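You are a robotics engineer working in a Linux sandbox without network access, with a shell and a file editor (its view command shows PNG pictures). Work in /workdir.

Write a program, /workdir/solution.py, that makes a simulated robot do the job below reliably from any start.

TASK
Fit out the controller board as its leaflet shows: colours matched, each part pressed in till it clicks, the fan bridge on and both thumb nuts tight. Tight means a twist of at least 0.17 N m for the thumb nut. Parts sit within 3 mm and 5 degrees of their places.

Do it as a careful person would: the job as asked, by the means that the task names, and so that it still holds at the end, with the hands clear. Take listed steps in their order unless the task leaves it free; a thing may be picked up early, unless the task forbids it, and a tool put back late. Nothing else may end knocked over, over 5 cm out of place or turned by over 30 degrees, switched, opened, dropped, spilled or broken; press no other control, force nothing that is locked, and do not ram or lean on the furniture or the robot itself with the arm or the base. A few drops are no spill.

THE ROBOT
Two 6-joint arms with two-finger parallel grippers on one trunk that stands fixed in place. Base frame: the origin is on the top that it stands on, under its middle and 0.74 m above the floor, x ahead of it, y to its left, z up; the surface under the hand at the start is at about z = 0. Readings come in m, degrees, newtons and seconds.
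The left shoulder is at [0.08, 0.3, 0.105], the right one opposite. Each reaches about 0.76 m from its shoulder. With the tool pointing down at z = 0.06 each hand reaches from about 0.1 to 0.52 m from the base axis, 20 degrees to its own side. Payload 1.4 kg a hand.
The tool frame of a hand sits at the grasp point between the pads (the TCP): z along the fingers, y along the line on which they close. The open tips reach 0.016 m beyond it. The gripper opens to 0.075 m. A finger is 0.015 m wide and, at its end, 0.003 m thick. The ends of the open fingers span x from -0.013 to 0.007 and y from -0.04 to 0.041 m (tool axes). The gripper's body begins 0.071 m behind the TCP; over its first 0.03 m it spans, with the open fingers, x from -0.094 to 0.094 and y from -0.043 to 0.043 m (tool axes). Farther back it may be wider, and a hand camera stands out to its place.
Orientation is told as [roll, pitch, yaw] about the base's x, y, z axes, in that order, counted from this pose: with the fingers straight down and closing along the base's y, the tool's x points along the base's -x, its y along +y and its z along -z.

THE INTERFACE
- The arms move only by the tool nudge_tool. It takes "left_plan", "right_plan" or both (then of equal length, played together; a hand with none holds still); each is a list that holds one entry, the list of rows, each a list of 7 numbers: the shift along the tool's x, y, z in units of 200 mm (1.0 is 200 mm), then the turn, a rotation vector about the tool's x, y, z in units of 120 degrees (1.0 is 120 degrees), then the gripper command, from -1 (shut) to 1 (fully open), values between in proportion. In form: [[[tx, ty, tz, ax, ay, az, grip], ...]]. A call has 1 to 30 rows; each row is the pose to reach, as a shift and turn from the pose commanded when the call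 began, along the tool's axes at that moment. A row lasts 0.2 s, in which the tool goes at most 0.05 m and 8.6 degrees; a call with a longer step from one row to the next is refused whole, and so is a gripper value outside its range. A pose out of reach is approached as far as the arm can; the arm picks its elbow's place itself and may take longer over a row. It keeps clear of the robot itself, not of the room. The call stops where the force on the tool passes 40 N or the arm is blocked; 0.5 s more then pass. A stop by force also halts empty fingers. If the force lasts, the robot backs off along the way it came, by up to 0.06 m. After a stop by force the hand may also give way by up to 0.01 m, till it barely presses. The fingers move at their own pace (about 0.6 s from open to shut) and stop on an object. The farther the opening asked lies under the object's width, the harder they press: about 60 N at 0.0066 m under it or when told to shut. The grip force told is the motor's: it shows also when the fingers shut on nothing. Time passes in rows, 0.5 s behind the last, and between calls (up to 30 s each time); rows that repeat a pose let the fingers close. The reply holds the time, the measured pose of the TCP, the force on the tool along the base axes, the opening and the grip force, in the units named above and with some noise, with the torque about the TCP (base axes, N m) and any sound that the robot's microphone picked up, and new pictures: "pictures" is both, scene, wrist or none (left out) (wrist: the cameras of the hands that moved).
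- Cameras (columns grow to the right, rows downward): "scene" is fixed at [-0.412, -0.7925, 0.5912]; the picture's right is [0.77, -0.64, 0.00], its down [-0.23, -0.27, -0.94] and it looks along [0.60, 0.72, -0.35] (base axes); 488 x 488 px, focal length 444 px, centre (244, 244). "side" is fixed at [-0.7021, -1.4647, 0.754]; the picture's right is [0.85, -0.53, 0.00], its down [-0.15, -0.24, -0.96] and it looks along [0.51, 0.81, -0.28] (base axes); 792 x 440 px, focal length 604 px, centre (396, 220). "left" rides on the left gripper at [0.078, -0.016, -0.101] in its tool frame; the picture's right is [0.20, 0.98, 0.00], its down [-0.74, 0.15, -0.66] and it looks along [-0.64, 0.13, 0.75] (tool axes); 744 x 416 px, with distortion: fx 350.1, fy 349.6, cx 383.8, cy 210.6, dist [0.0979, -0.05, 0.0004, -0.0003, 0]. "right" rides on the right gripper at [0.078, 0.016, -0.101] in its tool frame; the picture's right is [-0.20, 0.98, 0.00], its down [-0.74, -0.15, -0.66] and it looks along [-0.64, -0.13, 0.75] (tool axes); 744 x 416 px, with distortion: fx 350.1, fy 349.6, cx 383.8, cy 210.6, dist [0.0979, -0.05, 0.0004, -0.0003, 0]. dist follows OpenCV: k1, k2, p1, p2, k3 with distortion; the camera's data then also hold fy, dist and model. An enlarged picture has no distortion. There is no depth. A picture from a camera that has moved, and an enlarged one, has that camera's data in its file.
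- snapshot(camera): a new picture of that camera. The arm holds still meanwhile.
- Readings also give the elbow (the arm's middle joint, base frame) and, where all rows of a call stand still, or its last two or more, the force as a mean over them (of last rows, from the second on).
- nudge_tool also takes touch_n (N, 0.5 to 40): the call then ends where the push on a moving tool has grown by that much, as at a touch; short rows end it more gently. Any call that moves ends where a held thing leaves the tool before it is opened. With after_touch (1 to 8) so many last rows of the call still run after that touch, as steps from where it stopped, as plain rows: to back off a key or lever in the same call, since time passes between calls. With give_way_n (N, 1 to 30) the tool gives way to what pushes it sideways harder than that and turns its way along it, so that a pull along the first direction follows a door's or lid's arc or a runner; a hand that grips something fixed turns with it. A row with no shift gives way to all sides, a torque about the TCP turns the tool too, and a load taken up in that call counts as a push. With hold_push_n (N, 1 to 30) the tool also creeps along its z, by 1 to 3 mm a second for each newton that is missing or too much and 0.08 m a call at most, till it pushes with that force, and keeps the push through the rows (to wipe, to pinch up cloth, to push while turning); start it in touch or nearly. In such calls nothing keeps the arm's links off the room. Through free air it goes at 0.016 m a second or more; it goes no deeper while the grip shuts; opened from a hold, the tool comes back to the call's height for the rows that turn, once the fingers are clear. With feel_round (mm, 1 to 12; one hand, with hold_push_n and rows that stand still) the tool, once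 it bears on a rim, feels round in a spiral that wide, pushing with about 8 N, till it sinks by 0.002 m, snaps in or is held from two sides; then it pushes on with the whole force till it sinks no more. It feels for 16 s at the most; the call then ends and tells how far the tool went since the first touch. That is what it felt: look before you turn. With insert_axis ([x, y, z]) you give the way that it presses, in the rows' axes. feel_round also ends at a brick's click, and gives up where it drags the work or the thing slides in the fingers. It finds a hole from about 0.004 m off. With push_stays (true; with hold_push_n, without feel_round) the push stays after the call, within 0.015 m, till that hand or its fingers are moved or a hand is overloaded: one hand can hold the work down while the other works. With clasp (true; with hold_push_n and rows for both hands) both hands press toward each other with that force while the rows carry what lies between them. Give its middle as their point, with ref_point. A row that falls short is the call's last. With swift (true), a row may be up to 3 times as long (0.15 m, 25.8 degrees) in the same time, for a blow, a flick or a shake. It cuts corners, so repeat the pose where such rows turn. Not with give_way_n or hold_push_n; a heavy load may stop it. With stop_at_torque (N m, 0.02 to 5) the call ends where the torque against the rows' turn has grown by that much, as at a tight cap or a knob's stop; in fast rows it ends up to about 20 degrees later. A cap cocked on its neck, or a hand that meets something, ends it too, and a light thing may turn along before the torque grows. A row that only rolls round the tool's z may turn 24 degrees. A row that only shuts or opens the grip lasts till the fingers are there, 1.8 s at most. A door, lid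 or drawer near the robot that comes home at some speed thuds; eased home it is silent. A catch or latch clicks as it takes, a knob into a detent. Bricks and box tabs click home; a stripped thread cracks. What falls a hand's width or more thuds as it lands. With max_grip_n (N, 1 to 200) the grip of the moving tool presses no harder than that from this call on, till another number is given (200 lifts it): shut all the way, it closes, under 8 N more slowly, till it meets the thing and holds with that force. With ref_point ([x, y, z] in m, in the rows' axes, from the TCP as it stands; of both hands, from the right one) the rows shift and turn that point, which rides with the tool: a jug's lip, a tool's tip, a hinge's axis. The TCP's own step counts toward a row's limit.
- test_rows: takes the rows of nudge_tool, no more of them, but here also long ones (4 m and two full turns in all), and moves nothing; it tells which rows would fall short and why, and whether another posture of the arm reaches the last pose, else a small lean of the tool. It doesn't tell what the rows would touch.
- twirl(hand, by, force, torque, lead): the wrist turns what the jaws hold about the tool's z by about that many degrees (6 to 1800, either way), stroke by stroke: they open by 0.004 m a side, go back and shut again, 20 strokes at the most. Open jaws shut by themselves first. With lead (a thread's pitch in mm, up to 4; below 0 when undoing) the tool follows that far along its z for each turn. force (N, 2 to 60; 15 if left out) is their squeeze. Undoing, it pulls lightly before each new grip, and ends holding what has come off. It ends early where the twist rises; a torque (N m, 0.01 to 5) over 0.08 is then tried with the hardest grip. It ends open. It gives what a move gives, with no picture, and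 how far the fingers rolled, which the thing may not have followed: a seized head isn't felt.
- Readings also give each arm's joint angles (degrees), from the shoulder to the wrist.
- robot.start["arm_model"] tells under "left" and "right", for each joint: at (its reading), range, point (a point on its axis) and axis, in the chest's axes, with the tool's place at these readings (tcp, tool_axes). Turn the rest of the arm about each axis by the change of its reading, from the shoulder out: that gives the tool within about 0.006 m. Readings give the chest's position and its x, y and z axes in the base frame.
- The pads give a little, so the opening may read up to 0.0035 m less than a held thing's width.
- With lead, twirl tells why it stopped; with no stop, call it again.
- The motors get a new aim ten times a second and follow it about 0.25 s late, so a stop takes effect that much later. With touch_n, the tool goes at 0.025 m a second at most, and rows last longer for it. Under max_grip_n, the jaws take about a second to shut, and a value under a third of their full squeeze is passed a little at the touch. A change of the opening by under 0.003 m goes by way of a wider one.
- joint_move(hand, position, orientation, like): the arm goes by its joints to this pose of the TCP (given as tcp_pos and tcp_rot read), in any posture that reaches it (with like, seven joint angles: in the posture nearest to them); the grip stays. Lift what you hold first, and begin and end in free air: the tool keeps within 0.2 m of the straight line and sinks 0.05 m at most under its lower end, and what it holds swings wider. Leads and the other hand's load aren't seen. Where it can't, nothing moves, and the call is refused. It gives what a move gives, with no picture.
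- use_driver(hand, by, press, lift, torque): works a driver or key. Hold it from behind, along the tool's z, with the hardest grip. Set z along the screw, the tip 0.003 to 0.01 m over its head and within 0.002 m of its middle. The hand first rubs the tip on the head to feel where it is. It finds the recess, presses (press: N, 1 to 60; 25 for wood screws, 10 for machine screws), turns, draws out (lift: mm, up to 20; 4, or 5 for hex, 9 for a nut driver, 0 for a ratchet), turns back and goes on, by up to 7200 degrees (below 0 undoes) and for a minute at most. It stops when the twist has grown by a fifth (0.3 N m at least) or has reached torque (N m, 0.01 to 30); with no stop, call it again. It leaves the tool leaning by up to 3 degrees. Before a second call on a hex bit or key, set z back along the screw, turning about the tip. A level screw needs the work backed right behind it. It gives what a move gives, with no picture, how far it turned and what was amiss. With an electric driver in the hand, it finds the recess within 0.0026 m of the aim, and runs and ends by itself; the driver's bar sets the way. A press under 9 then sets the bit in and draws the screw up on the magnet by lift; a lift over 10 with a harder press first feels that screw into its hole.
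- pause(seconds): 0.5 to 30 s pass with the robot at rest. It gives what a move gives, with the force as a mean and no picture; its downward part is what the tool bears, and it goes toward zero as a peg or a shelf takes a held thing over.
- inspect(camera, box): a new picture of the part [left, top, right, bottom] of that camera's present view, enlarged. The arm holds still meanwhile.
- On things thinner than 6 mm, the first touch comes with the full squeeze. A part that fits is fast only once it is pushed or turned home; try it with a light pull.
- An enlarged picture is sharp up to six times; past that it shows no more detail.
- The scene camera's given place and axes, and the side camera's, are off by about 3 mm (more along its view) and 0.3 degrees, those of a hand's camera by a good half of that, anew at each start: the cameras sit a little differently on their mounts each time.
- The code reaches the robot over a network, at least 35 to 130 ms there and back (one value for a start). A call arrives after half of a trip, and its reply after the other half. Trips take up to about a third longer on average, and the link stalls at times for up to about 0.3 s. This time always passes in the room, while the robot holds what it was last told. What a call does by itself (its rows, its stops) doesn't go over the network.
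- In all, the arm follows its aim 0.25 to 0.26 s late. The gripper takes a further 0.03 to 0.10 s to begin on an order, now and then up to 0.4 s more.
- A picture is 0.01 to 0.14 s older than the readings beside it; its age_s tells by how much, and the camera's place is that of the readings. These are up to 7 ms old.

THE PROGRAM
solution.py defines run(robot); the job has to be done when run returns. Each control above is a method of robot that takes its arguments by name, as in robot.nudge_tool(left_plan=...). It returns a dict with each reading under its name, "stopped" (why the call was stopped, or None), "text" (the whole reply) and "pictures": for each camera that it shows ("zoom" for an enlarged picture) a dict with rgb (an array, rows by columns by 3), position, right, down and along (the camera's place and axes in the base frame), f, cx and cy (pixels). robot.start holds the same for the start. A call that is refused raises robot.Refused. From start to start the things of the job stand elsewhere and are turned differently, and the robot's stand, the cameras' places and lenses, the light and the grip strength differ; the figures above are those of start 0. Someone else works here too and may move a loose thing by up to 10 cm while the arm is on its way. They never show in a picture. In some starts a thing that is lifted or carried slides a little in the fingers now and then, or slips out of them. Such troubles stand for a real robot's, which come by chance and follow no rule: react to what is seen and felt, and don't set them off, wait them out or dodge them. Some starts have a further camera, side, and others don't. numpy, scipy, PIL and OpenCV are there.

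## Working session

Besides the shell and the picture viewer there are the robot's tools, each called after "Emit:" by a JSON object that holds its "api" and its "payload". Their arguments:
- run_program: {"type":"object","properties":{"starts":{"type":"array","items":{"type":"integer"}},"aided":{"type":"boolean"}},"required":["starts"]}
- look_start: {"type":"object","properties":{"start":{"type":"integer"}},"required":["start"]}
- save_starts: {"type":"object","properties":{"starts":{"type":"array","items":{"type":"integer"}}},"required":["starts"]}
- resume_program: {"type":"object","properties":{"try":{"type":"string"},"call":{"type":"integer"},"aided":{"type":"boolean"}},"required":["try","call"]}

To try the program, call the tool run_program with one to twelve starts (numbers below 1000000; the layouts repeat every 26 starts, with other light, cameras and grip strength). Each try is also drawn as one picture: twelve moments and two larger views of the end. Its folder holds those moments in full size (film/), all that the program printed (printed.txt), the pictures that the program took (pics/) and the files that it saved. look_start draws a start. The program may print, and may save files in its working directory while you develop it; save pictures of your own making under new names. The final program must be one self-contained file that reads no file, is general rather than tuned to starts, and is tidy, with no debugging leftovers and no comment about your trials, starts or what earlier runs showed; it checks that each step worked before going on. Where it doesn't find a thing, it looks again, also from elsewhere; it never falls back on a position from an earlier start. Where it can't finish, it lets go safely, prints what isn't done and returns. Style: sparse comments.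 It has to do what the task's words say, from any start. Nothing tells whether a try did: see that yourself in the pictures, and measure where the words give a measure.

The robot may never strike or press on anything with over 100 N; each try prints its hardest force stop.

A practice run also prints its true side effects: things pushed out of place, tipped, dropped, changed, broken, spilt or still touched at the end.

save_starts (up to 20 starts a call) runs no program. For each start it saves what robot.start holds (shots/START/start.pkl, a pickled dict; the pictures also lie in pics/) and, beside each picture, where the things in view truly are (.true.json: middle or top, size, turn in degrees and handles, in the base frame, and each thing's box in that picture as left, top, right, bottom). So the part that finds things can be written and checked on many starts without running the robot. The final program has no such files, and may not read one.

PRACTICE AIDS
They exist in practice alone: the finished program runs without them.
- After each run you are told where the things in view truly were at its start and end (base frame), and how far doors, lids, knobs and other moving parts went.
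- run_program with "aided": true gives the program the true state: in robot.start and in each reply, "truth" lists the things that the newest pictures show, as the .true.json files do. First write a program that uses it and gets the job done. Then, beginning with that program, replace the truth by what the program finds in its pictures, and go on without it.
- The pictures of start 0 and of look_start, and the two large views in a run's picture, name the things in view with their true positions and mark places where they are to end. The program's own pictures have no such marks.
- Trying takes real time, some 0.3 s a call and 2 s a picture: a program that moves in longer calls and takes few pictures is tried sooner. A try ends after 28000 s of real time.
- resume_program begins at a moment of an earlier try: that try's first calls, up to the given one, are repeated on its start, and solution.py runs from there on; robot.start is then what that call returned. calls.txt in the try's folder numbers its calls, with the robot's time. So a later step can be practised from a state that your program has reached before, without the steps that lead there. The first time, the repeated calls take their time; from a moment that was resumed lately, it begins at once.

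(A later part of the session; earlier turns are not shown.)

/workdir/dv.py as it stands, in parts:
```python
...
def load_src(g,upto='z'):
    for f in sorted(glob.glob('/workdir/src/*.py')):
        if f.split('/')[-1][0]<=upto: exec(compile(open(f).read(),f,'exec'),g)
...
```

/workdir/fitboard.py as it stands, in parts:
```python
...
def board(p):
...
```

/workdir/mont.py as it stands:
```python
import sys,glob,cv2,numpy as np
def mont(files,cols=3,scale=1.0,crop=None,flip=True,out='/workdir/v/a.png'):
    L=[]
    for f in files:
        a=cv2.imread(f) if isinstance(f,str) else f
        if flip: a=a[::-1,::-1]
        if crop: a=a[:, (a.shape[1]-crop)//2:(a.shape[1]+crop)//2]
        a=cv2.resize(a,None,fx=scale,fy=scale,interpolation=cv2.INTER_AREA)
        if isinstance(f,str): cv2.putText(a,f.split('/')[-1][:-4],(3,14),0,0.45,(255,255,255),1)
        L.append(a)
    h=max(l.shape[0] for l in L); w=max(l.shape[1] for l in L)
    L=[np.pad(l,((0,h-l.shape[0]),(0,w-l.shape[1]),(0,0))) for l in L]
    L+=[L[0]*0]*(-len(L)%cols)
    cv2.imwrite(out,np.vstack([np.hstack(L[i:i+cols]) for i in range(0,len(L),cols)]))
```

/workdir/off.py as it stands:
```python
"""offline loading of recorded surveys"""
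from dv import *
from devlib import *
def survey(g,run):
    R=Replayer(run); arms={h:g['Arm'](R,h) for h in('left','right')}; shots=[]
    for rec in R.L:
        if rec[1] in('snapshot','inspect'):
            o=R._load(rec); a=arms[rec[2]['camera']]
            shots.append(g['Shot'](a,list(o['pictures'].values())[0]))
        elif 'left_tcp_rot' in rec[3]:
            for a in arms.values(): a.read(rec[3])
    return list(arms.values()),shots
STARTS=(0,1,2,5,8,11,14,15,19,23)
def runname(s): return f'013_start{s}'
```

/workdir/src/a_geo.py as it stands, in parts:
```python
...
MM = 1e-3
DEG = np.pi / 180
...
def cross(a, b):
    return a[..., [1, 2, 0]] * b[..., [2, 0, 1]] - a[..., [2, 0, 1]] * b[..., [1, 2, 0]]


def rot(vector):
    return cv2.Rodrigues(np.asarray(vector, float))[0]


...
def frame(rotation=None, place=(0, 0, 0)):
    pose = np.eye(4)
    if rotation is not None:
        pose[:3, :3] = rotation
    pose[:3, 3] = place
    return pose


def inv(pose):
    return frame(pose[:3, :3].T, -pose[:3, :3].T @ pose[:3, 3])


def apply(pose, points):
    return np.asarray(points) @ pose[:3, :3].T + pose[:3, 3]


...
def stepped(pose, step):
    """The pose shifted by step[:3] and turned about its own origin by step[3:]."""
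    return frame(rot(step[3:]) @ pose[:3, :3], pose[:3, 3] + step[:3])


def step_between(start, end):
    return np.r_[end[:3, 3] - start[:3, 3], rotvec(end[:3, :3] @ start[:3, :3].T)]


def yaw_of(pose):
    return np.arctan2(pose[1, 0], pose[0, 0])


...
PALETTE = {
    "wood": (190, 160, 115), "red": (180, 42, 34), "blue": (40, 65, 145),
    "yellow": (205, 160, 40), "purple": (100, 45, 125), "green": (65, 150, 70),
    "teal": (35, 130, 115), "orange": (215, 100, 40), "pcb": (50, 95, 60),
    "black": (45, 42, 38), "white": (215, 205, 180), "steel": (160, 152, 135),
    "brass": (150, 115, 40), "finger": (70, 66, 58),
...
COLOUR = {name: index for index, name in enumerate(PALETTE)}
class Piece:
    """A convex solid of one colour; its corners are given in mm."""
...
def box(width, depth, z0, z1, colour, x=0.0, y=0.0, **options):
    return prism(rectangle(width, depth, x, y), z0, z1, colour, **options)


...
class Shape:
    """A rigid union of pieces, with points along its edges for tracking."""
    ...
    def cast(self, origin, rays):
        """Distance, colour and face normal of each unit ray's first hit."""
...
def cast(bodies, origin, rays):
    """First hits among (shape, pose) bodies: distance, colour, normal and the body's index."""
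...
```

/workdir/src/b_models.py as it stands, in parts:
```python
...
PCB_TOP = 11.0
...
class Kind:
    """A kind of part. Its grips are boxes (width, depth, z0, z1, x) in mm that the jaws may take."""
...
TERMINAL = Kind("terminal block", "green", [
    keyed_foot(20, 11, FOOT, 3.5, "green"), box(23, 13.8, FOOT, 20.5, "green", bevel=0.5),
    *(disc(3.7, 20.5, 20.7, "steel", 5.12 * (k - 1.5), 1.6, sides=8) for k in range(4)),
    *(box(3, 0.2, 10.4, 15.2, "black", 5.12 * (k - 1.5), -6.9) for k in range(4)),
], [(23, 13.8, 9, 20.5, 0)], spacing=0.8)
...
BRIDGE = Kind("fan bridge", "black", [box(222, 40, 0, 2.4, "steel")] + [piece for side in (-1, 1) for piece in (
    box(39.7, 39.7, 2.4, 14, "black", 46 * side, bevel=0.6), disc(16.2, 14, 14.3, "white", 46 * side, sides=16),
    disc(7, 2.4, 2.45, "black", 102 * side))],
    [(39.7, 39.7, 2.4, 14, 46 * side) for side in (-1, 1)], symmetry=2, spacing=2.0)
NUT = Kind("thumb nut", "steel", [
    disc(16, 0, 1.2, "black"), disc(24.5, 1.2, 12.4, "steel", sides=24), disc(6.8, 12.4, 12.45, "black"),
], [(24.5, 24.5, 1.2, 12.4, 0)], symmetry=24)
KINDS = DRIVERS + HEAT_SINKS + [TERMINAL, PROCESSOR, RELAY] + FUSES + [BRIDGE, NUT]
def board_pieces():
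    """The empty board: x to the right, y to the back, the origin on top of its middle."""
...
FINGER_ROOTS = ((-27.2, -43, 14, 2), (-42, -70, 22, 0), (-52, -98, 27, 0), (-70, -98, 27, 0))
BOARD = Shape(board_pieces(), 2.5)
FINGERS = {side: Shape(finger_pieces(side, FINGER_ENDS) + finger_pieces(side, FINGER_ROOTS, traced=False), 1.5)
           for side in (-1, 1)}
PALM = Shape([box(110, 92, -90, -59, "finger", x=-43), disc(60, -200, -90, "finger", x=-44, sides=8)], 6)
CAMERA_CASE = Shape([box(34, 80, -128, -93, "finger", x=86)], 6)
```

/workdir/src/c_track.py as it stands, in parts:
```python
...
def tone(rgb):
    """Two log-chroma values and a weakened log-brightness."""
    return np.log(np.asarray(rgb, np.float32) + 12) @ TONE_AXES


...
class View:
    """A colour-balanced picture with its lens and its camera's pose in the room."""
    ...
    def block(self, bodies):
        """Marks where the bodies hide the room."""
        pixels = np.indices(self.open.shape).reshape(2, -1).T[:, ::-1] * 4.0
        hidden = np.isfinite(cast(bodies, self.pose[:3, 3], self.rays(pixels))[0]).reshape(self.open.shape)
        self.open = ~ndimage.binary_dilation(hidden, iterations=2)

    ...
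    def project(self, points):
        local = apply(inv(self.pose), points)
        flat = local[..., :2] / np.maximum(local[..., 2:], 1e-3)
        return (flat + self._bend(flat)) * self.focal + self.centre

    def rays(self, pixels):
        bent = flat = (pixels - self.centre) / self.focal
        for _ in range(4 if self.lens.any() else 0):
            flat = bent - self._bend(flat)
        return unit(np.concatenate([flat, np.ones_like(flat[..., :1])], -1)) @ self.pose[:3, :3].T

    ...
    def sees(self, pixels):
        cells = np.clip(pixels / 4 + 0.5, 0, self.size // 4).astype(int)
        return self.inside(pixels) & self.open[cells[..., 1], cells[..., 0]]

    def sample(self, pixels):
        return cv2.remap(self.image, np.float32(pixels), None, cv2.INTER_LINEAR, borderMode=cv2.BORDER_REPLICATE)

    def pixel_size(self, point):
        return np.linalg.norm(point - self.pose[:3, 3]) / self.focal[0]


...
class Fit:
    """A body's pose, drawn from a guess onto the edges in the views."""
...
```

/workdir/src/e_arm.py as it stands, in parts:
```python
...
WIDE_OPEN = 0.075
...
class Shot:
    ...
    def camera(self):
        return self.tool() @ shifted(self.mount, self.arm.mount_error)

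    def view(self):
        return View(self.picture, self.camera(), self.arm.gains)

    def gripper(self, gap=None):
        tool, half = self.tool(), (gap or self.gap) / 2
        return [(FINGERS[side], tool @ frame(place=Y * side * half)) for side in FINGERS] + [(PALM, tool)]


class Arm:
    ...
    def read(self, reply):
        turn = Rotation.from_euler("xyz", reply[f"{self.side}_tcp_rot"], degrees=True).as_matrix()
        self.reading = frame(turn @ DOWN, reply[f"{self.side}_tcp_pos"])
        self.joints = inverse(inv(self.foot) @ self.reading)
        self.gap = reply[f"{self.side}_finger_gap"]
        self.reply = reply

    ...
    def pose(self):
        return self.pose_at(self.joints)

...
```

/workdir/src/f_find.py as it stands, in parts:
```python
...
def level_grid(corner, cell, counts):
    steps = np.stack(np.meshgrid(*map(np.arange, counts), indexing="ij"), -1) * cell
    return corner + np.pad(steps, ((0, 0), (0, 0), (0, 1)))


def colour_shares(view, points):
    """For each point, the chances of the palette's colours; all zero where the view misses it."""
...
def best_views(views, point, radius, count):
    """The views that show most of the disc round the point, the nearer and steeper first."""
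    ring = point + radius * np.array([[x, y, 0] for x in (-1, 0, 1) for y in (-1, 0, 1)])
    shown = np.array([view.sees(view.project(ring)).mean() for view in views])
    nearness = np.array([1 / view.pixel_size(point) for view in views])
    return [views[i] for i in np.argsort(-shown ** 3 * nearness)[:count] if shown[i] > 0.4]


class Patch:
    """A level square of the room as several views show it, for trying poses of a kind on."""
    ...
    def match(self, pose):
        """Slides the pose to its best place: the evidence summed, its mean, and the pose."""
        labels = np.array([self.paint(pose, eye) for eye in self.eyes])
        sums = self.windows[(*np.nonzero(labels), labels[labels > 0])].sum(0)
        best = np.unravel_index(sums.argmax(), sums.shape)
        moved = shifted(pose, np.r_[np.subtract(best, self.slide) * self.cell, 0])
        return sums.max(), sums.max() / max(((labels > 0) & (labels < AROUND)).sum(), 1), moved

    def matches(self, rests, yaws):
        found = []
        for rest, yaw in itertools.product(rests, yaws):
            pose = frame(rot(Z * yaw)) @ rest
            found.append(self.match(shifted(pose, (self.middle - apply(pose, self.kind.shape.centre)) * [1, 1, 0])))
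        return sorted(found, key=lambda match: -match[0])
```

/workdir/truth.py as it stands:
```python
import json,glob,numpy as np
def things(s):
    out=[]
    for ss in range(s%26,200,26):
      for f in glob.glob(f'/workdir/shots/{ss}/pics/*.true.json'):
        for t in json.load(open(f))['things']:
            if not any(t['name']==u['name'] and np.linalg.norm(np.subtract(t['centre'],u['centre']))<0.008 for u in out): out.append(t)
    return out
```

View /workdir/v/a.png

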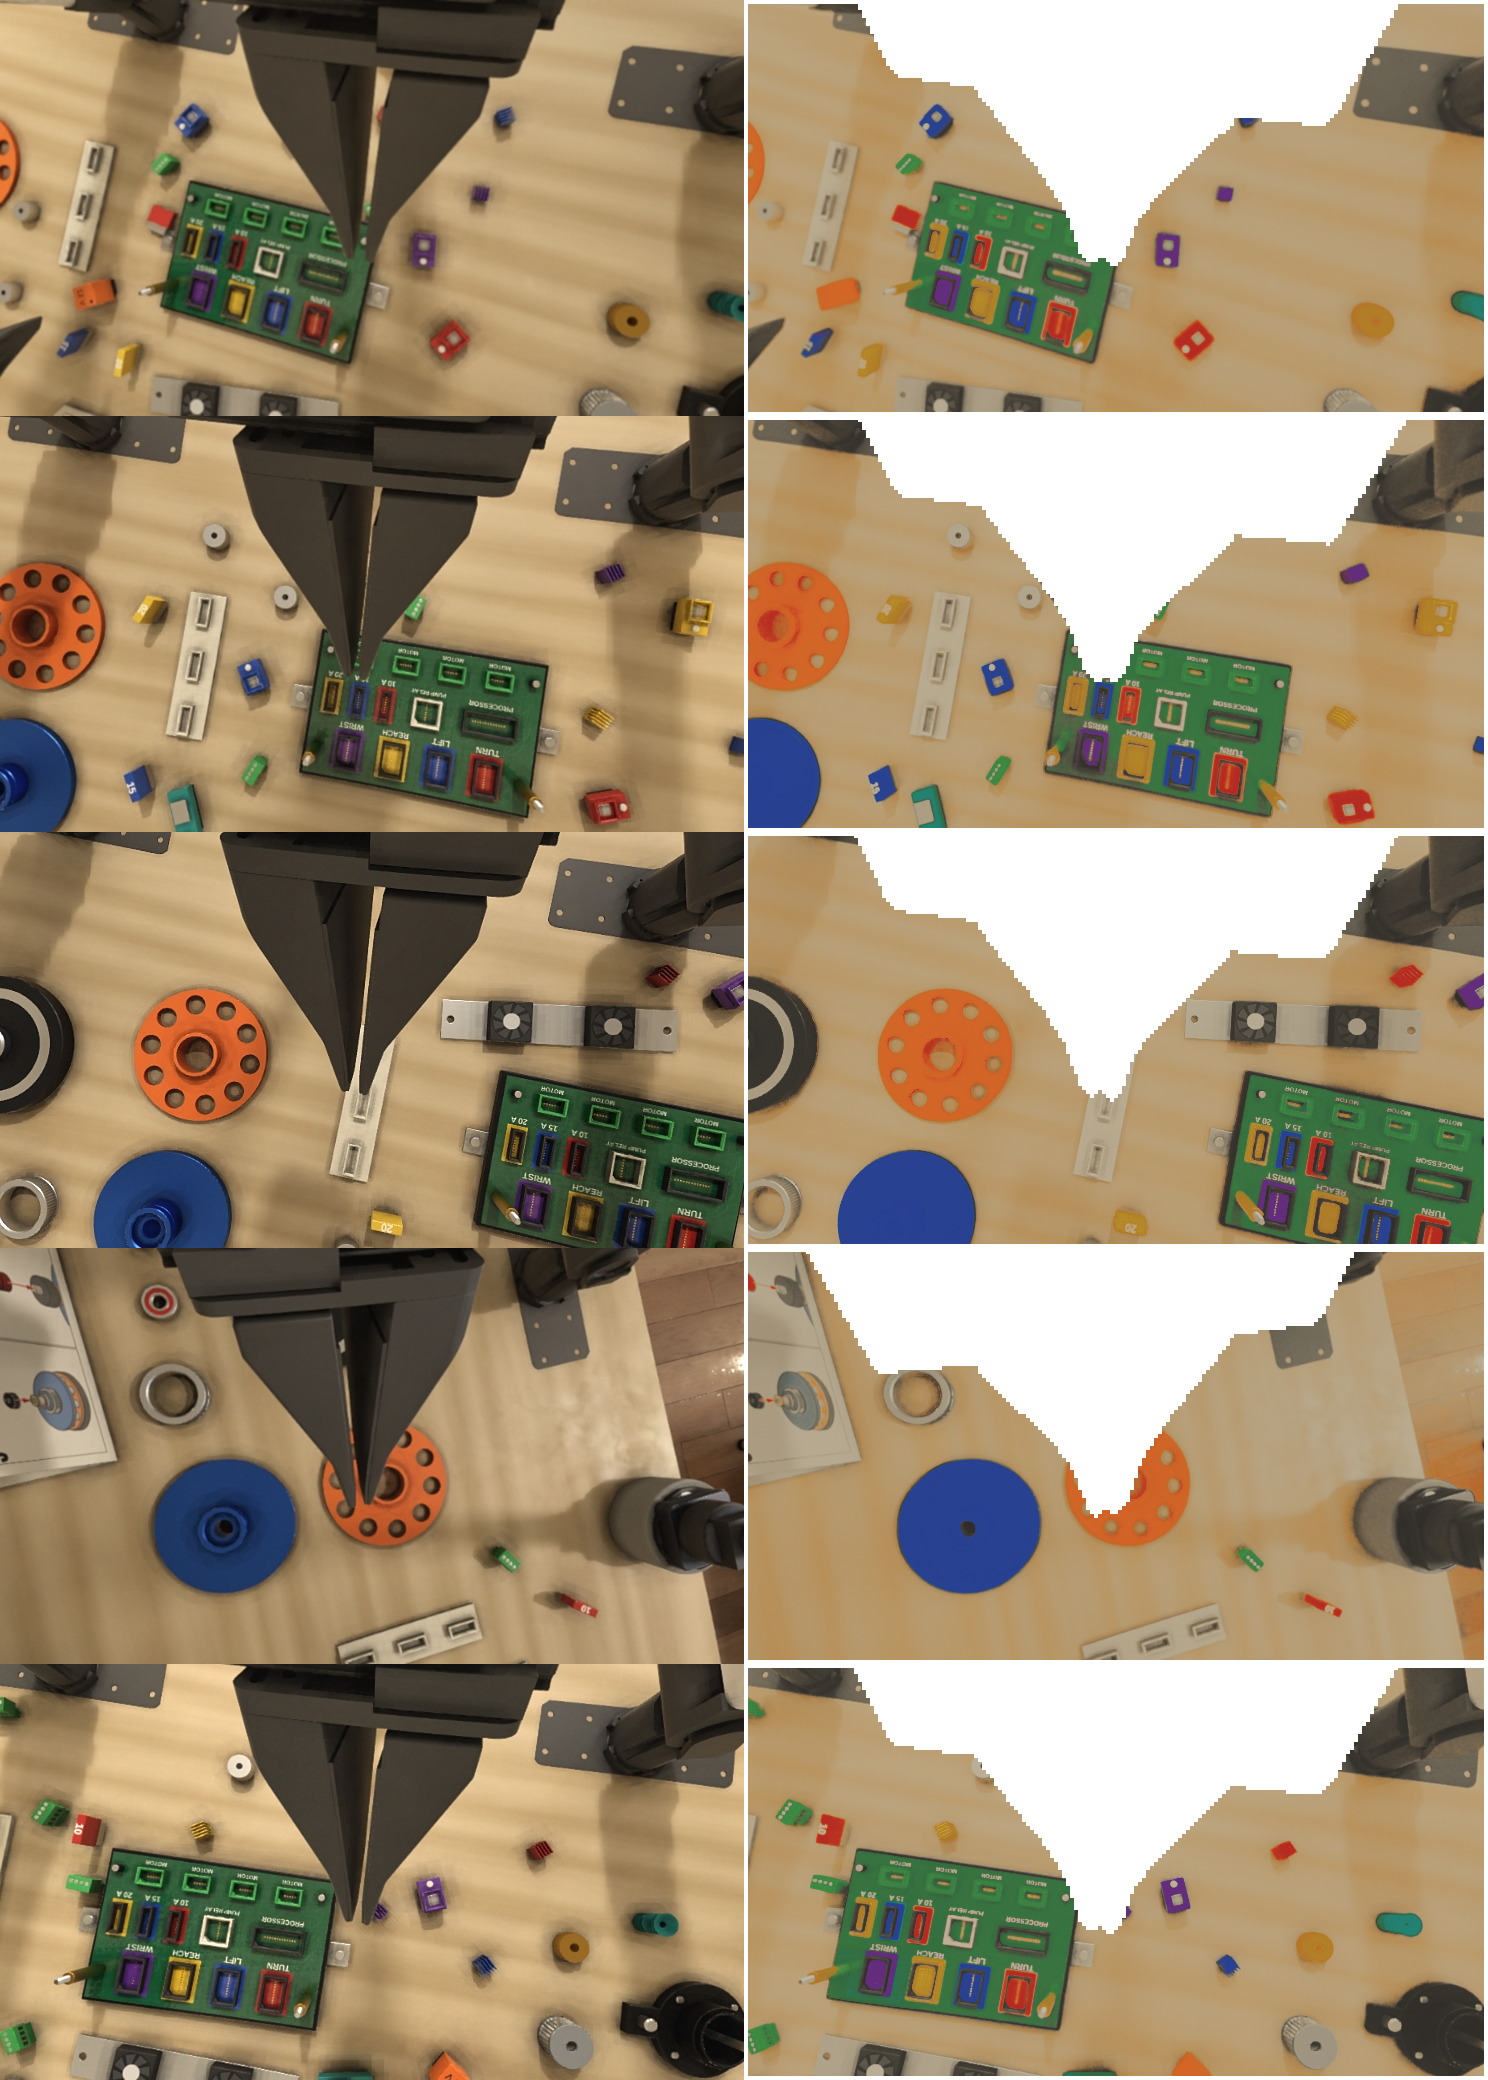

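```bash
cd /workdir && python - <<'EOF'
s=open('src/b_models.py').read()
s=s.replace('PALM = Shape([box(110, 92, -90, -59, "finger", x=-43)','PALM = Shape([box(104, 86, -90, -64, "finger", x=-46)')
s=s.replace('BOARD = Shape(board_pieces(), 2.5)','BOARD = Kind("controller board", "pcb", board_pieces(), [], spacing=2.5)')
open('src/b_models.py','w').write(s)
s=open('src/e_arm.py').read()
s=s.replace('''    def view(self):
        return View(self.picture, self.camera(), self.arm.gains)
''','''    def view(self):
        view = View(self.picture, self.camera(), self.arm.gains)
        view.block(self.gripper())
        return view
''')
open('src/e_arm.py','w').write(s)
EOF
cat >> src/f_find.py <<'EOF'


def balance(shots):
    """The channel gains that give the table's wood its usual colour."""
    grid = level_grid(np.array([0.05, -0.45, 0]), 0.005, (90, 180))
    colours = []
    for shot in shots:
        view = shot.view()
        pixels = view.project(grid)
        colours.append(view.sample(pixels)[view.sees(pixels)] / shot.arm.gains)
    colours = np.vstack(colours)
    wood = np.median(colours, axis=0)
    for _ in range(3):
        distances = np.linalg.norm((tone(colours) - tone(wood))[:, :2], axis=1)
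        wood = np.median(colours[distances < np.percentile(distances, 50)], axis=0)
    return PALETTE["wood"] / wood


def merged_shares(views, corner, cell, counts):
    """The colours on a level plane, averaged over the views."""
    grid = level_grid(corner, cell, counts)
    total, weight = 0, 1e-3
    for view in views:
        shares, seen = colour_shares(view, grid)
        total, weight = total + shares, weight + seen
    return total / weight[..., None], grid


def peaks(response, spacing, least, count):
    cells = np.argwhere((response == ndimage.maximum_filter(response, spacing)) & (response > least))
    return cells[np.argsort(-response[tuple(cells.T)])[:count]]


def fit_board(shot, guess, play, others=()):
    view = shot.view()
    if play:
        patch = Patch([view], guess[:3, 3], BOARD, play, 0.002)
        guess = max((patch.match(guess @ frame(rot(Z * turn * DEG))) for turn in np.arange(-6, 7, 2)),
                    key=lambda match: match[0])[2]
    return Fit([view], BOARD.shape, guess, [0.01] * 3 + [0.06] * 3, shot.gripper() + list(others),
               spans=(6, 5, 4, 3, 2, 1.5, 1))


def locate_board(shots):
    """The board's pose as the uncalibrated shots place it, or None."""
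    views = [shot.view() for shot in shots]
    shares, grid = merged_shares(views, np.array([0.0, -0.7, PCB_TOP * MM]), 0.005, (130, 280))
    greens = ndimage.gaussian_filter(shares[..., [COLOUR["pcb"], COLOUR["green"]]].sum(2), 9)
    fits = []
    for cell in peaks(greens, 21, 0.15, 3):
        middle = grid[tuple(cell)]
        for view in best_views(views, middle, 0.08, 2):
            patch = Patch([view], middle, BOARD, 0.05, 0.004)
            guess = patch.matches([frame(place=Z * PCB_TOP * MM)], np.arange(0, 360, 6) * DEG)[0][2]
            fits.append(fit_board(shots[views.index(view)], guess, 0.01))
    fits = [fit for fit in fits if fit.quality > 0.3]
    return max(fits, key=lambda fit: fit.count).pose if fits else None
EOF
cat > t1.py <<'EOF'
from off import *
from mont import mont
load_src(globals(),'f')
ims=[]
for s in STARTS:
    arms,shots=survey(globals(),runname(s)); t=time.time()
    for a in arms: a.gains=balance([sh for sh in shots if sh.arm is a])
    B=locate_board(shots); print(s,B[:3,3],yaw_of(B)/DEG,time.time()-t); out=[]
    for sh in shots:
        v=sh.view(); shown=v.sees(v.project(apply(B,BOARD.shape.trace[:,:3]))).mean()
        if shown>.25:
            F=fit_board(sh,frame(rot(Z*yaw_of(B)),[*B[:2,3],PCB_TOP*MM]),0.04); out.append((sh.arm.side[0],round(shown,2),round(F.quality,2),F.count))
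    print('  ',[(a,float(b),float(c),d) for a,b,c,d in out],time.time()-t)
EOF
python t1.py
```

```text
0 [ 0.32 -0.08  0.01] -87.91875743159672 2.4685733318328857
   [('l', 0.31, 0.63, 513), ('l', 0.92, 0.7, 1802), ('l', 0.82, 0.74, 1665), ('l', 0.36, 0.7, 625), ('l', 0.33, 0.62, 623), ('r', 0.92, 0.77, 1820), ('r', 0.5, 0.76, 1045), ('r', 0.74, 0.67, 1279), ('r', 0.91, 0.73, 1980), ('r', 0.96, 0.73, 2103)] 8.552598714828491
1 [ 0.32 -0.08  0.02] -91.56077946100115 2.509269952774048
   [('l', 0.28, 0.0, 0), ('l', 0.93, 0.25, 666), ('l', 0.84, 0.78, 1338), ('l', 0.35, 0.68, 417), ('l', 0.27, 0.65, 451), ('r', 0.27, 0.74, 669), ('r', 0.93, 0.76, 1847), ('r', 0.51, 0.74, 836), ('r', 0.7, 0.72, 1255), ('r', 0.87, 0.76, 2034), ('r', 0.88, 0.49, 1470)] 8.885795831680298
2 [ 0.3  -0.08  0.01] -87.58408116817074 2.1716830730438232
   [('l', 0.88, 0.76, 2079), ('l', 0.83, 0.79, 1624), ('l', 0.39, 0.71, 617), ('l', 0.42, 0.63, 625), ('r', 0.87, 0.7, 1575), ('r', 0.47, 0.73, 1077), ('r', 0.72, 0.65, 1238), ('r', 0.93, 0.7, 1869), ('r', 0.93, 0.17, 460)] 7.395458459854126
5 [0.33 0.1  0.01] -87.97947679599007 3.163203716278076
   [('l', 0.33, 0.73, 660), ('l', 0.93, 0.74, 1825), ('l', 0.58, 0.69, 935), ('l', 0.82, 0.72, 1476), ('l', 0.9, 0.74, 1893), ('l', 0.87, 0.73, 1902), ('r', 0.33, 0.67, 667), ('r', 0.96, 0.68, 1816), ('r', 0.79, 0.72, 1603), ('r', 0.34, 0.73, 881), ('r', 0.28, 0.65, 863)] 9.398859977722168
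8 [ 0.32  0.28 -0.01] -88.74418532729669 2.8218369483947754
   [('l', 0.25, 0.74, 506), ('l', 0.9, 0.7, 1676), ('l', 0.9, 0.76, 2005), ('l', 0.54, 0.66, 1033), ('l', 0.96, 0.67, 1639), ('r', 0.98, 0.73, 2051)] 5.597681045532227
11 [0.31 0.1  0.01] -91.88871456227587 2.0098931789398193
   [('l', 0.88, 0.74, 1785), ('l', 0.53, 0.72, 1008), ('l', 0.78, 0.72, 1477), ('l', 0.95, 0.76, 2028), ('l', 0.82, 0.75, 1813), ('r', 0.92, 0.69, 1819), ('r', 0.79, 0.7, 1529), ('r', 0.41, 0.74, 888), ('r', 0.38, 0.62, 846), ('r', 0.28, 0.6, 521)] 5.694368839263916
14 [0.35 0.3  0.03] -92.41400688503084 2.0371930599212646
   [('l', 0.88, 0.78, 1881), ('l', 0.51, 0.81, 2067), ('l', 0.67, 0.76, 1195), ('l', 0.97, 0.75, 1856), ('r', 0.82, 0.75, 1908)] 4.239689588546753
15 [0.32 0.1  0.01] -89.85531412814355 2.002856731414795
   [('l', 0.89, 0.76, 1836), ('l', 0.52, 0.72, 938), ('l', 0.78, 0.74, 1513), ('l', 0.94, 0.75, 1993), ('l', 0.86, 0.75, 1923), ('r', 0.93, 0.65, 1741), ('r', 0.81, 0.7, 1495), ('r', 0.4, 0.72, 801), ('r', 0.36, 0.6, 781), ('r', 0.29, 0.55, 728)] 5.77401876449585
19 [ 0.33 -0.09  0.  ] -86.56936293961287 1.6499605178833008
   [('l', 0.35, 0.82, 1068), ('l', 0.94, 0.83, 2241), ('l', 0.82, 0.84, 1958), ('l', 0.34, 0.79, 751), ('l', 0.26, 0.71, 602), ('r', 0.27, 0.75, 633), ('r', 0.92, 0.71, 1722), ('r', 0.5, 0.71, 748), ('r', 0.72, 0.63, 1166), ('r', 0.88, 0.66, 1691), ('r', 0.97, 0.68, 1882)] 6.042027950286865
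23 [ 0.33 -0.    0.02] -89.52324052319658 1.5364537239074707
   [('l', 0.33, 0.64, 701), ('l', 0.94, 0.77, 1879), ('l', 0.91, 0.79, 1753), ('l', 0.62, 0.76, 1348), ('l', 0.59, 0.75, 1390), ('l', 0.45, 0.72, 1020), ('r', 0.29, 0.66, 576), ('r', 0.93, 0.66, 1571), ('r', 0.87, 0.68, 1470), ('r', 0.69, 0.63, 1263), ('r', 0.66, 0.62, 1406), ('r', 0.67, 0.59, 1478)] 6.513913631439209
```

```bash
cd /workdir && cat > src/g_calib.py <<'EOF'


# ---------------------------------------------------------------- calibration on the board

POSE_UNITS = np.array([MM] * 3 + [DEG] * 3)
SHARED_DOUBT = np.array([100 * MM, 100 * MM, 20 * DEG, 5 * MM, DEG, DEG])
ARM_DOUBT = np.r_[np.array([3, 1, 1, 3, 1.5, 3]) * DEG, [MM] * 3]


def measure_mount(shot):
    """How far the camera sits from its given place, told by the open fingers in its picture."""
    halves = [Piece(piece.corners / MM + Y * side * WIDE_OPEN / 2 / MM, "finger", traced=piece.traced)
              for side in FINGERS for piece in FINGERS[side].pieces]
    tool = shot.tool()
    fit = Fit([shot.view()], Shape(halves), tool, [0.003] * 3 + [0.002] * 3, spans=(4, 3, 2, 1, 0.7))
    return -apply(inv(tool), fit.pose[:3, 3]) if fit.quality > 0.2 else np.zeros(3)


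class Calibration:
    """Finds the arms' joint offsets and the board's pose from sightings of the board."""

    def __init__(self, arms, board):
        self.arms, self.sightings = arms, {}
        self.first = self.board = frame(rot(Z * yaw_of(board)), [*board[:2, 3], PCB_TOP * MM])
        self.doubt = np.r_[SHARED_DOUBT, ARM_DOUBT, ARM_DOUBT]
        self.values = np.zeros(len(self.doubt))

    def add(self, shot, fit):
        if fit.quality > 0.4 and fit.count > 150:
            lever = np.eye(6)
            lever[:3, 3:] = cross(np.eye(3), fit.pose[:3, 3] - shot.tool()[:3, 3]).T
            spread = (np.linalg.inv(fit.information + np.eye(6))
                      + lever @ np.diag(([0.8] * 3 + [0.2] * 3) * POSE_UNITS) ** 2 @ lever.T)
            self.sightings[shot] = inv(shot.camera()) @ fit.pose, np.linalg.inv(np.linalg.cholesky(spread))

    def count(self, arm):
        return sum(shot.arm is arm for shot in self.sightings)

    def _adopt(self, values):
        shared, *own = np.split(values * self.doubt, [6, 15])
        self.board = stepped(self.first, np.r_[shared[:2], 0, 0, 0, shared[2]])
        for arm, row in zip(self.arms, own):
            arm.stand = frame(rot(np.r_[shared[4:], 0]), Z * shared[3]) @ arm.foot
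            arm.offsets, arm.hand = row[:6], frame(place=row[6:])

    def _misfit(self, values):
        self._adopt(values)
        errors = np.array([weights @ step_between(self.board, shot.camera() @ seen)
                           for shot, (seen, weights) in self.sightings.items()])
        return np.r_[(errors / (1 + (errors ** 2).sum(1, keepdims=True) / 40) ** 0.25).ravel(), values]

    def solve(self):
        if self.sightings:
            self.values = least_squares(self._misfit, self.values, max_nfev=15).x
            self._adopt(self.values)

    def take(self, shots, play):
        for shot in shots:
            view = shot.view()
            if shot not in self.sightings and view.sees(view.project(apply(self.board, BOARD.shape.centres))).mean() > 0.3:
                self.add(shot, fit_board(shot, self.board, play))
        self.solve()
EOF
cat > t1.py <<'EOF'
from off import *
from mont import mont
load_src(globals(),'g')
out={}
for s in STARTS:
    arms,shots=survey(globals(),runname(s)); t=time.time()
    for a in arms: a.gains=balance([sh for sh in shots if sh.arm is a]); a.mount_error=measure_mount(a.first_shot)
    C=Calibration(arms,locate_board(shots)); C.take(shots,.04); n=len(C.sightings); C.take(shots,.01)
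    e=np.array([step_between(C.board,sh.camera()@r)/POSE_UNITS for sh,(r,w) in C.sightings.items()])
    print(s,n,len(e),round(time.time()-t,1),'rms',np.sqrt((e**2).mean(0)),'sh',(C.values*C.doubt)[3:6]/[MM,DEG,DEG],[(a.offsets/DEG).round(1).tolist() for a in arms],[(a.mount_error/MM).round(1).tolist() for a in arms])
    out[s]=(C.board,[(a.gains,a.mount_error,a.stand,a.offsets,a.hand) for a in arms])
pickle.dump(out,open('v/cal13.pkl','wb'))
EOF
python t1.py
cat >> off.py <<'EOF'
def calibrated(g,s):
    arms,shots=survey(g,runname(s)); B,A=pickle.load(open('/workdir/v/cal13.pkl','rb'))[s]
    for a,x in zip(arms,A): a.gains,a.mount_error,a.stand,a.offsets,a.hand=x
    return arms,shots,B
EOF
```

```text
0 9 9 9.2 rms [1.06 1.07 1.13 0.15 0.21 0.14] sh [-2.36  0.08 -0.42] [[-1.7, 0.2, -0.1, -2.4, 0.0, -2.2], [-2.2, 0.1, 0.5, 1.7, 0.3, 2.2]] [[0.9, 0.7, -0.5], [1.2, -0.3, -2.9]]
1 8 8 7.6 rms [1.29 1.58 4.88 1.09 1.24 0.48] sh [-4.71  0.11 -0.5 ] [[-0.3, -0.0, 0.9, 3.0, -2.2, 0.7], [0.5, 0.2, 0.3, 2.5, -1.4, -2.1]] [[1.3, -0.8, -0.1], [2.3, 0.6, -3.5]]
2 8 9 8.3 rms [0.81 0.43 1.83 0.68 0.42 0.28] sh [-4.36  0.24 -0.52] [[-0.2, -0.4, 1.0, 1.4, 1.3, 0.1], [0.1, 0.3, 0.0, 3.6, 2.4, 3.4]] [[0.1, -1.4, -0.6], [-0.5, -0.9, -0.9]]
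5 9 10 9.7 rms [0.66 1.23 0.97 0.22 0.27 0.13] sh [-3.59  0.08 -0.51] [[-0.1, 0.3, 0.3, 0.4, 1.0, 3.0], [-0.9, 0.0, 0.4, 1.6, -1.4, -0.7]] [[-0.3, 0.1, -1.4], [3.7, 0.5, -2.5]]
8 5 5 8.5 rms [0.24 0.71 0.3  0.21 0.05 0.07] sh [-4.27 -0.19 -0.58] [[2.5, 0.4, 0.6, 3.6, 0.6, -1.6], [2.3, -0.4, 0.2, -1.6, 0.4, 1.3]] [[0.5, -0.1, -1.4], [0.2, -0.1, -0.5]]
11 9 10 9.2 rms [0.66 0.81 0.88 0.23 0.27 0.17] sh [-4.27 -0.03 -0.51] [[-0.3, 0.3, -0.2, -2.4, 0.2, -2.5], [-1.1, -0.2, 0.6, -1.1, -0.7, 2.2]] [[-0.6, 2.5, 1.4], [0.0, 0.7, 1.3]]
14 5 5 7.7 rms [0.26 0.65 0.14 0.2  0.04 0.11] sh [-4.46  0.09 -0.19] [[0.5, -0.1, 0.6, 2.3, 1.0, 0.5], [1.9, -0.1, 0.3, 1.2, -1.6, -0.7]] [[-2.2, -1.1, 2.1], [0.2, -1.5, -0.5]]
15 9 10 9.7 rms [0.55 0.71 0.78 0.21 0.15 0.1 ] sh [-4.14  0.16 -0.43] [[-0.4, 0.1, 0.2, -0.8, 1.2, 0.8], [-1.1, 0.1, 0.4, 1.5, -0.5, 0.5]] [[1.9, 0.0, -1.0], [1.2, 0.2, -0.0]]
19 8 9 8.5 rms [0.34 0.25 1.02 0.29 0.43 0.11] sh [-2.44 -0.05 -0.32] [[1.4, 0.5, 0.5, 1.5, 2.5, 4.9], [0.9, 0.0, 0.1, -0.3, 0.1, -0.3]] [[-0.2, -0.6, -0.7], [0.4, 0.4, -0.9]]
23 10 10 8.4 rms [0.84 0.94 0.77 0.35 0.28 0.09] sh [-4.73  0.11 -0.78] [[-1.0, 0.6, 0.2, -0.4, 0.0, 0.6], [-1.4, 0.4, 0.7, 1.6, -1.1, -0.7]] [[-0.3, -3.0, -2.0], [2.8, -0.4, -1.2]]
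```

```bash
cd /workdir && cat >> src/f_find.py <<'EOF'


class Find:
    """A kind's best pose near a spot, with the evidence for it."""

    def __init__(self, views, kind, spot, play, cell):
        self.kind = kind
        self.patch = patch = Patch(views, np.r_[spot[:2], kind.shape.centre[2] * 1.3], kind, play, cell)
        step = np.clip(5 * cell / kind.shape.radius, 4 * DEG, 15 * DEG)
        self.matches = patch.matches(kind.rests[:1], np.arange(0, 2 * np.pi / kind.symmetry - 1e-3, step))
        self.matches += [(0.9 * total, mean, pose) for total, mean, pose in
                         patch.matches(kind.rests[1:], np.arange(0, 2 * np.pi - 1e-3, step))]
        self.matches.sort(key=lambda match: -match[0])
        self.total, self.mean, self.pose = self.matches[0]
        self.middle = apply(self.pose, kind.shape.centre)


def spots(shares, grid, colour, size, count):
    """Where a blob of that colour and of about that size stands out."""
    cell = grid[1, 0, 0] - grid[0, 0, 0]
    share = shares[..., colour]
    response = ndimage.gaussian_filter(share, size / 4 / cell) - ndimage.gaussian_filter(share, size / cell)
    return [grid[tuple(peak)] for peak in peaks(response, int(0.012 / cell), 0.08, count)]
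EOF
cat > t1.py <<'EOF'
from off import *
from mont import mont
from truth import things
load_src(globals(),'g')
import sys
out={}
for s in STARTS:
    arms,shots,B=calibrated(globals(),s); t=time.time(); V=[sh.view() for sh in shots]
    shares,grid=merged_shares(V,np.array([-.03,-.72,.014]),.002,(345,720))
    loc=apply(inv(B),grid); shares[(np.abs(loc[...,:2])<[.114,.074]).all(-1)]=0
    t1=time.time()-t; F=[]
    for k in KINDS:
        if k is BRIDGE: sp=spots(shares,grid,k.colour,.04,12); continue
        sp=spots(shares,grid,k.colour,.02,14 if k is NUT else 8)
        for p in sp:
            vs=best_views(V,p,.02,3)
            if vs: F.append(Find(vs,k,p,.007,.001))
    print(s,round(t1,1),round(time.time()-t,1),len(F))
    out[s]=[(f.kind.name,f.total,f.mean,f.pose,len(f.patch.eyes)) for f in F]
    if s==0:
      for k in KINDS:
        print(k.name,[(int(f.total),round(float(f.mean),2),(f.middle[:2]*1e3).astype(int).tolist(),round(float(f.pose[2,2]),1)) for f in sorted(F,key=lambda f:-f.mean) if f.kind is k][:6 if k is TERMINAL else 4])
pickle.dump(out,open('v/find13.pkl','wb'))
EOF
python t1.py
```

```text
0 1.9 50.8 116
red driver module [(1729, 0.64, [350, 98], 1.0), (1744, 0.63, [350, 98], 1.0), (833, 0.3, [350, 102], 1.0), (685, 0.29, [295, -246], 0.3)]
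blue driver module [(1437, 0.52, [176, -229], 1.0), (1148, 0.4, [463, -581], 0.3), (1033, 0.39, [399, -512], 1.0), (967, 0.38, [398, -506], 1.0)]
yellow driver module [(193, 0.07, [506, 182], 1.0), (131, 0.04, [506, 180], 1.0), (16, 0.01, [287, 507], 0.3), (-38, -0.02, [502, 178], 0.3)]
purple driver module [(1379, 0.55, [267, 57], 1.0), (1375, 0.54, [267, 57], 1.0), (-133, -0.08, [203, 99], 0.3), (-455, -0.27, [602, -25], -0.4)]
red heat sink [(585, 0.63, [291, -253], -0.0), (493, 0.54, [136, -10], 1.0), (391, 0.44, [353, 90], 0.0), (370, 0.39, [352, 92], -0.0)]
blue heat sink [(564, 0.51, [452, 316], -0.0), (380, 0.41, [486, 322], -0.0), (404, 0.39, [463, -588], -0.0), (332, 0.38, [392, -512], -0.0)]
yellow heat sink [(165, 0.18, [445, 113], 1.0), (64, 0.1, [448, -245], -1.0), (25, 0.05, [290, 516], -0.0), (-15, -0.02, [494, 178], -1.0)]
purple heat sink [(406, 0.52, [199, 102], 1.0), (364, 0.46, [276, 61], -0.0), (349, 0.45, [276, 61], -0.0), (-191, -0.3, [604, -29], 0.0)]
terminal block [(503, 0.32, [231, -252], 1.0), (420, 0.31, [233, 2], 1.0), (470, 0.3, [168, -112], 1.0), (432, 0.25, [127, -88], 1.0), (-235, -0.15, [556, -250], -1.0), (-164, -0.16, [570, -32], -1.0)]
processor module [(447, 0.19, [258, 437], 0.0), (252, 0.15, [482, 470], 0.4), (230, 0.13, [460, 407], 0.4), (95, 0.04, [257, 319], 0.0)]
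relay [(2441, 0.67, [394, -303], 1.0), (457, 0.21, [329, -520], 0.6), (398, 0.19, [234, -551], 0.6), (359, 0.17, [300, -574], 0.6)]
red fuse [(1127, 0.51, [296, -249], 0.0), (638, 0.39, [344, 92], 1.0), (828, 0.37, [352, 104], 0.0), (789, 0.36, [352, 104], 0.0)]
blue fuse [(1143, 0.48, [463, -586], 0.0), (964, 0.44, [395, -512], 0.0), (913, 0.41, [397, -506], 0.0), (604, 0.39, [480, 328], 1.0)]
yellow fuse [(55, 0.07, [286, 505], 1.0), (17, 0.01, [456, -245], 1.0), (17, 0.01, [500, 185], 1.0), (-5, -0.0, [497, 182], 1.0)]
fan bridge []
thumb nut [(73, 0.05, [423, -432], 1.0), (4, 0.01, [294, -718], -0.0), (-45, -0.04, [463, 239], -0.0), (-30, -0.05, [-22, -352], -0.0)]
1 1.9 35.2 118
2 1.1 45.7 120
5 1.9 44.6 113
8 1.8 42.0 119
11 1.8 43.3 116
14 2.0 42.7 117
15 1.8 39.5 116
19 2.0 59.0 124
23 2.9 55.6 113
```

```bash
cd /workdir
python -c "
from truth import things
for t in things(0): print({k:t[k] for k in t if k not in('box',)})
" | cut -c1-200 | head -24
```

```text
{'name': 'fan bridge', 'centre': [0.482, -0.095, 0.007], 'size': [0.222, 0.04, 0.014], 'yaw': -80.0, 'tilt': 0, 'foot_top_z': [0.0, 0.014]}
{'name': 'red driver module', 'centre': [0.343, 0.108, 0.011], 'size': [0.023, 0.033, 0.022], 'yaw': 56.0, 'tilt': 0, 'foot_top_z': [0.0, 0.022]}
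{'name': 'red heat sink', 'centre': [0.132, -0.008, 0.009], 'size': [0.014, 0.014, 0.017], 'yaw': 78.0, 'tilt': 0, 'foot_top_z': [0.0, 0.017]}
{'name': 'blue driver module', 'centre': [0.181, -0.225, 0.011], 'size': [0.023, 0.033, 0.022], 'yaw': 56.0, 'tilt': 0, 'foot_top_z': [0.0, 0.022]}
{'name': 'blue heat sink', 'centre': [0.113, 0.11, 0.009], 'size': [0.014, 0.014, 0.017], 'yaw': -151.0, 'tilt': 0, 'foot_top_z': [0.0, 0.017]}
{'name': 'yellow driver module', 'centre': [0.498, 0.196, 0.011], 'size': [0.023, 0.033, 0.022], 'yaw': 128.0, 'tilt': 0, 'foot_top_z': [0.0, 0.022]}
{'name': 'yellow heat sink', 'centre': [0.438, 0.126, 0.009], 'size': [0.014, 0.014, 0.017], 'yaw': 13.0, 'tilt': 0, 'foot_top_z': [0.0, 0.017]}
{'name': 'purple driver module', 'centre': [0.261, 0.064, 0.011], 'size': [0.023, 0.033, 0.022], 'yaw': 99.0, 'tilt': 0, 'foot_top_z': [0.0, 0.022]}
{'name': 'purple heat sink', 'centre': [0.192, 0.105, 0.009], 'size': [0.014, 0.014, 0.017], 'yaw': 91.0, 'tilt': 0, 'foot_top_z': [0.0, 0.017]}
{'name': 'terminal block', 'centre': [0.127, -0.086, 0.011], 'size': [0.023, 0.014, 0.021], 'yaw': -100.0, 'tilt': 0, 'foot_top_z': [0.0, 0.021]}
{'name': 'terminal block', 'centre': [0.229, 0.006, 0.011], 'size': [0.023, 0.014, 0.021], 'yaw': 126.0, 'tilt': 0, 'foot_top_z': [0.0, 0.021]}
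{'name': 'terminal block', 'centre': [0.168, -0.109, 0.011], 'size': [0.023, 0.014, 0.021], 'yaw': -132.0, 'tilt': 0, 'foot_top_z': [0.0, 0.021]}
{'name': 'terminal block', 'centre': [0.236, -0.247, 0.011], 'size': [0.023, 0.014, 0.021], 'yaw': -32.0, 'tilt': 0, 'foot_top_z': [0.0, 0.021]}
{'name': 'processor module', 'centre': [0.439, 0.197, 0.01], 'size': [0.052, 0.022, 0.02], 'yaw': 89.0, 'tilt': 0, 'foot_top_z': [0.0, 0.02]}
{'name': 'relay', 'centre': [0.401, -0.292, 0.016], 'size': [0.026, 0.026, 0.032], 'yaw': 31.0, 'tilt': 0, 'foot_top_z': [0.0, 0.032]}
{'name': 'red fuse', 'centre': [0.302, -0.242, 0.005], 'size': [0.009, 0.029, 0.029], 'yaw': 179.0, 'tilt': 93, 'foot_top_z': [0.0, 0.011]}
{'name': 'blue fuse', 'centre': [0.462, -0.305, 0.015], 'size': [0.009, 0.029, 0.029], 'yaw': 70.0, 'tilt': 0, 'foot_top_z': [0.0, 0.029]}
```

```bash
cd /workdir && python -c "
from truth import things
for s in range(26):
    T=things(s); print(s,len(T),[(t['name'],t['tilt'],t['foot_top_z']) for t in T if t['tilt']>1 or t['foot_top_z'][0]>0.001],end=' | ')
print(sorted({t['name'] for s in range(26) for t in things(s)}))
"
cat > t2.py <<'EOF'
from off import *
from mont import mont
from truth import things
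load_src(globals(),'g')
found=pickle.load(open('v/find13.pkl','rb')); K={k.name:k for k in KINDS}
samples={n:[] for n in PALETTE}; Zs=[]; GT={}
for s in STARTS:
    arms,shots,B=calibrated(globals(),s); V=[sh.view() for sh in shots]; T=[t for t in things(s) if t['name'] in K]
    A=[];Bb=[]
    for t in T:
        k=K[t['name']]; c=[(f[2],apply(f[3],k.shape.centre)[:2]) for f in found[s] if f[0]==k.name and np.linalg.norm(apply(f[3],k.shape.centre)[:2]-t['centre'][:2])<.035 and f[2]>.25]
        if c: A.append(t['centre'][:2]); Bb.append(max(c,key=lambda x:x[0])[1])
    M,_=cv2.estimateAffinePartial2D(np.array(A)*1e3,np.array(Bb)*1e3,method=cv2.LMEDS); da=np.arctan2(M[1,0],M[0,0]); GT[s]=[]
    q=[]
    for t in T:
        k=K[t['name']]; p=M@np.r_[np.array(t['centre'][:2])*1e3,1]*MM; P=frame(rot(Z*(t['yaw']*DEG+da)),[*p,0])
        if t['tilt']>1 or t['foot_top_z'][0]>.001: GT[s].append((k.name,P,False)); continue
        vs=best_views(V,P[:3,3],.02,6)
        if not vs: print('unseen',s,k.name,p); continue
        F=Fit(vs,k.shape,P,[.004,.004,.004,.001,.001,.03],spans=(3,2,1.5,1)); q.append(round(F.quality,2)); GT[s].append((k.name,F.pose,True))
        Zs.append((s,k.name,F.pose[2,3]/MM,F.quality,np.linalg.norm(p-B[:2,3]),len(vs)))
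        for v in vs[:3]:
            c=v.project(apply(F.pose,k.shape.centre)); r=int(k.shape.radius/v.pixel_size(P[:3,3])*1.5)
            px=(np.indices((2*r,2*r)).transpose(1,2,0)-r+c.round()); rr=v.rays(px.reshape(-1,2))
            reach,col,nrm,own=cast([(k.shape,F.pose)],v.pose[:3,3],rr); col=col.reshape(2*r,2*r); im=v.sample(px); ok=v.sees(px)
            for n,i in COLOUR.items():
                m=ndimage.binary_erosion(col==i,iterations=1 if i else 3)&ok
                if m.any(): samples[n].append(np.c_[im[m],nrm.reshape(2*r,2*r,3)[m][:,2]])
    print(s,'scale',round(np.hypot(*M[:,0]),4),'rot',round(da/DEG,2),'z',np.median([z[2] for z in Zs if z[0]==s and z[4]<.25]).round(1),'q',np.median(q).round(2))
pickle.dump(GT,open('v/gt13.pkl','wb')); pickle.dump({n:np.vstack(v) for n,v in samples.items() if v},open('v/samples.pkl','wb'))
for k in K: 
    z=[x[2:4] for x in Zs if x[1]==k]
    if z: print(k,np.median(z,0))
EOF
python t2.py
```

```text
0 17 [('red fuse', 93, [0.0, 0.011])] | 1 17 [] | 2 16 [] | 3 16 [] | 4 16 [] | 5 16 [] | 6 16 [] | 7 16 [] | 8 16 [('red fuse', 0, [0.004, 0.033])] | 9 16 [] | 10 16 [] | 11 16 [] | 12 16 [] | 13 16 [] | 14 16 [] | 15 16 [('processor module', 9, [-0.001, 0.023])] | 16 16 [] | 17 16 [] | 18 16 [] | 19 16 [] | 20 16 [] | 21 16 [] | 22 16 [] | 23 16 [] | 24 16 [] | 25 16 [] | ['blue driver module', 'blue fuse', 'blue heat sink', 'fan bridge', 'processor module', 'purple driver module', 'purple heat sink', 'red driver module', 'red fuse', 'red heat sink', 'relay', 'terminal block', 'yellow driver module', 'yellow fuse', 'yellow heat sink']
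0 scale 1.0003 rot -2.03 z -0.2 q 0.46
1 scale 0.9985 rot 0.47 z -0.2 q 0.58
2 scale 0.9999 rot -0.46 z -1.0 q 0.57
5 scale 1.0001 rot -0.37 z -0.5 q 0.55
8 scale 1.0 rot 2.53 z -0.8 q 0.5
11 scale 0.9971 rot -0.44 z -0.2 q 0.52
14 scale 1.0037 rot 0.11 z -1.2 q 0.57
15 scale 0.9983 rot -0.92 z -0.6 q 0.55
19 scale 0.9997 rot 0.85 z -1.0 q 0.58
23 scale 0.999 rot -1.13 z 0.0 q 0.5
red driver module [-0.98  0.64]
blue driver module [-0.58  0.63]
yellow driver module [-1.49  0.59]
purple driver module [-0.85  0.64]
red heat sink [-0.82  0.48]
blue heat sink [-0.16  0.38]
yellow heat sink [-0.92  0.49]
purple heat sink [-0.99  0.36]
terminal block [-0.18  0.5 ]
processor module [0.5 0.6]
relay [-1.32  0.57]
red fuse [0.13 0.46]
blue fuse [-0.43  0.34]
yellow fuse [-0.71  0.4 ]
fan bridge [-0.82  0.72]
```

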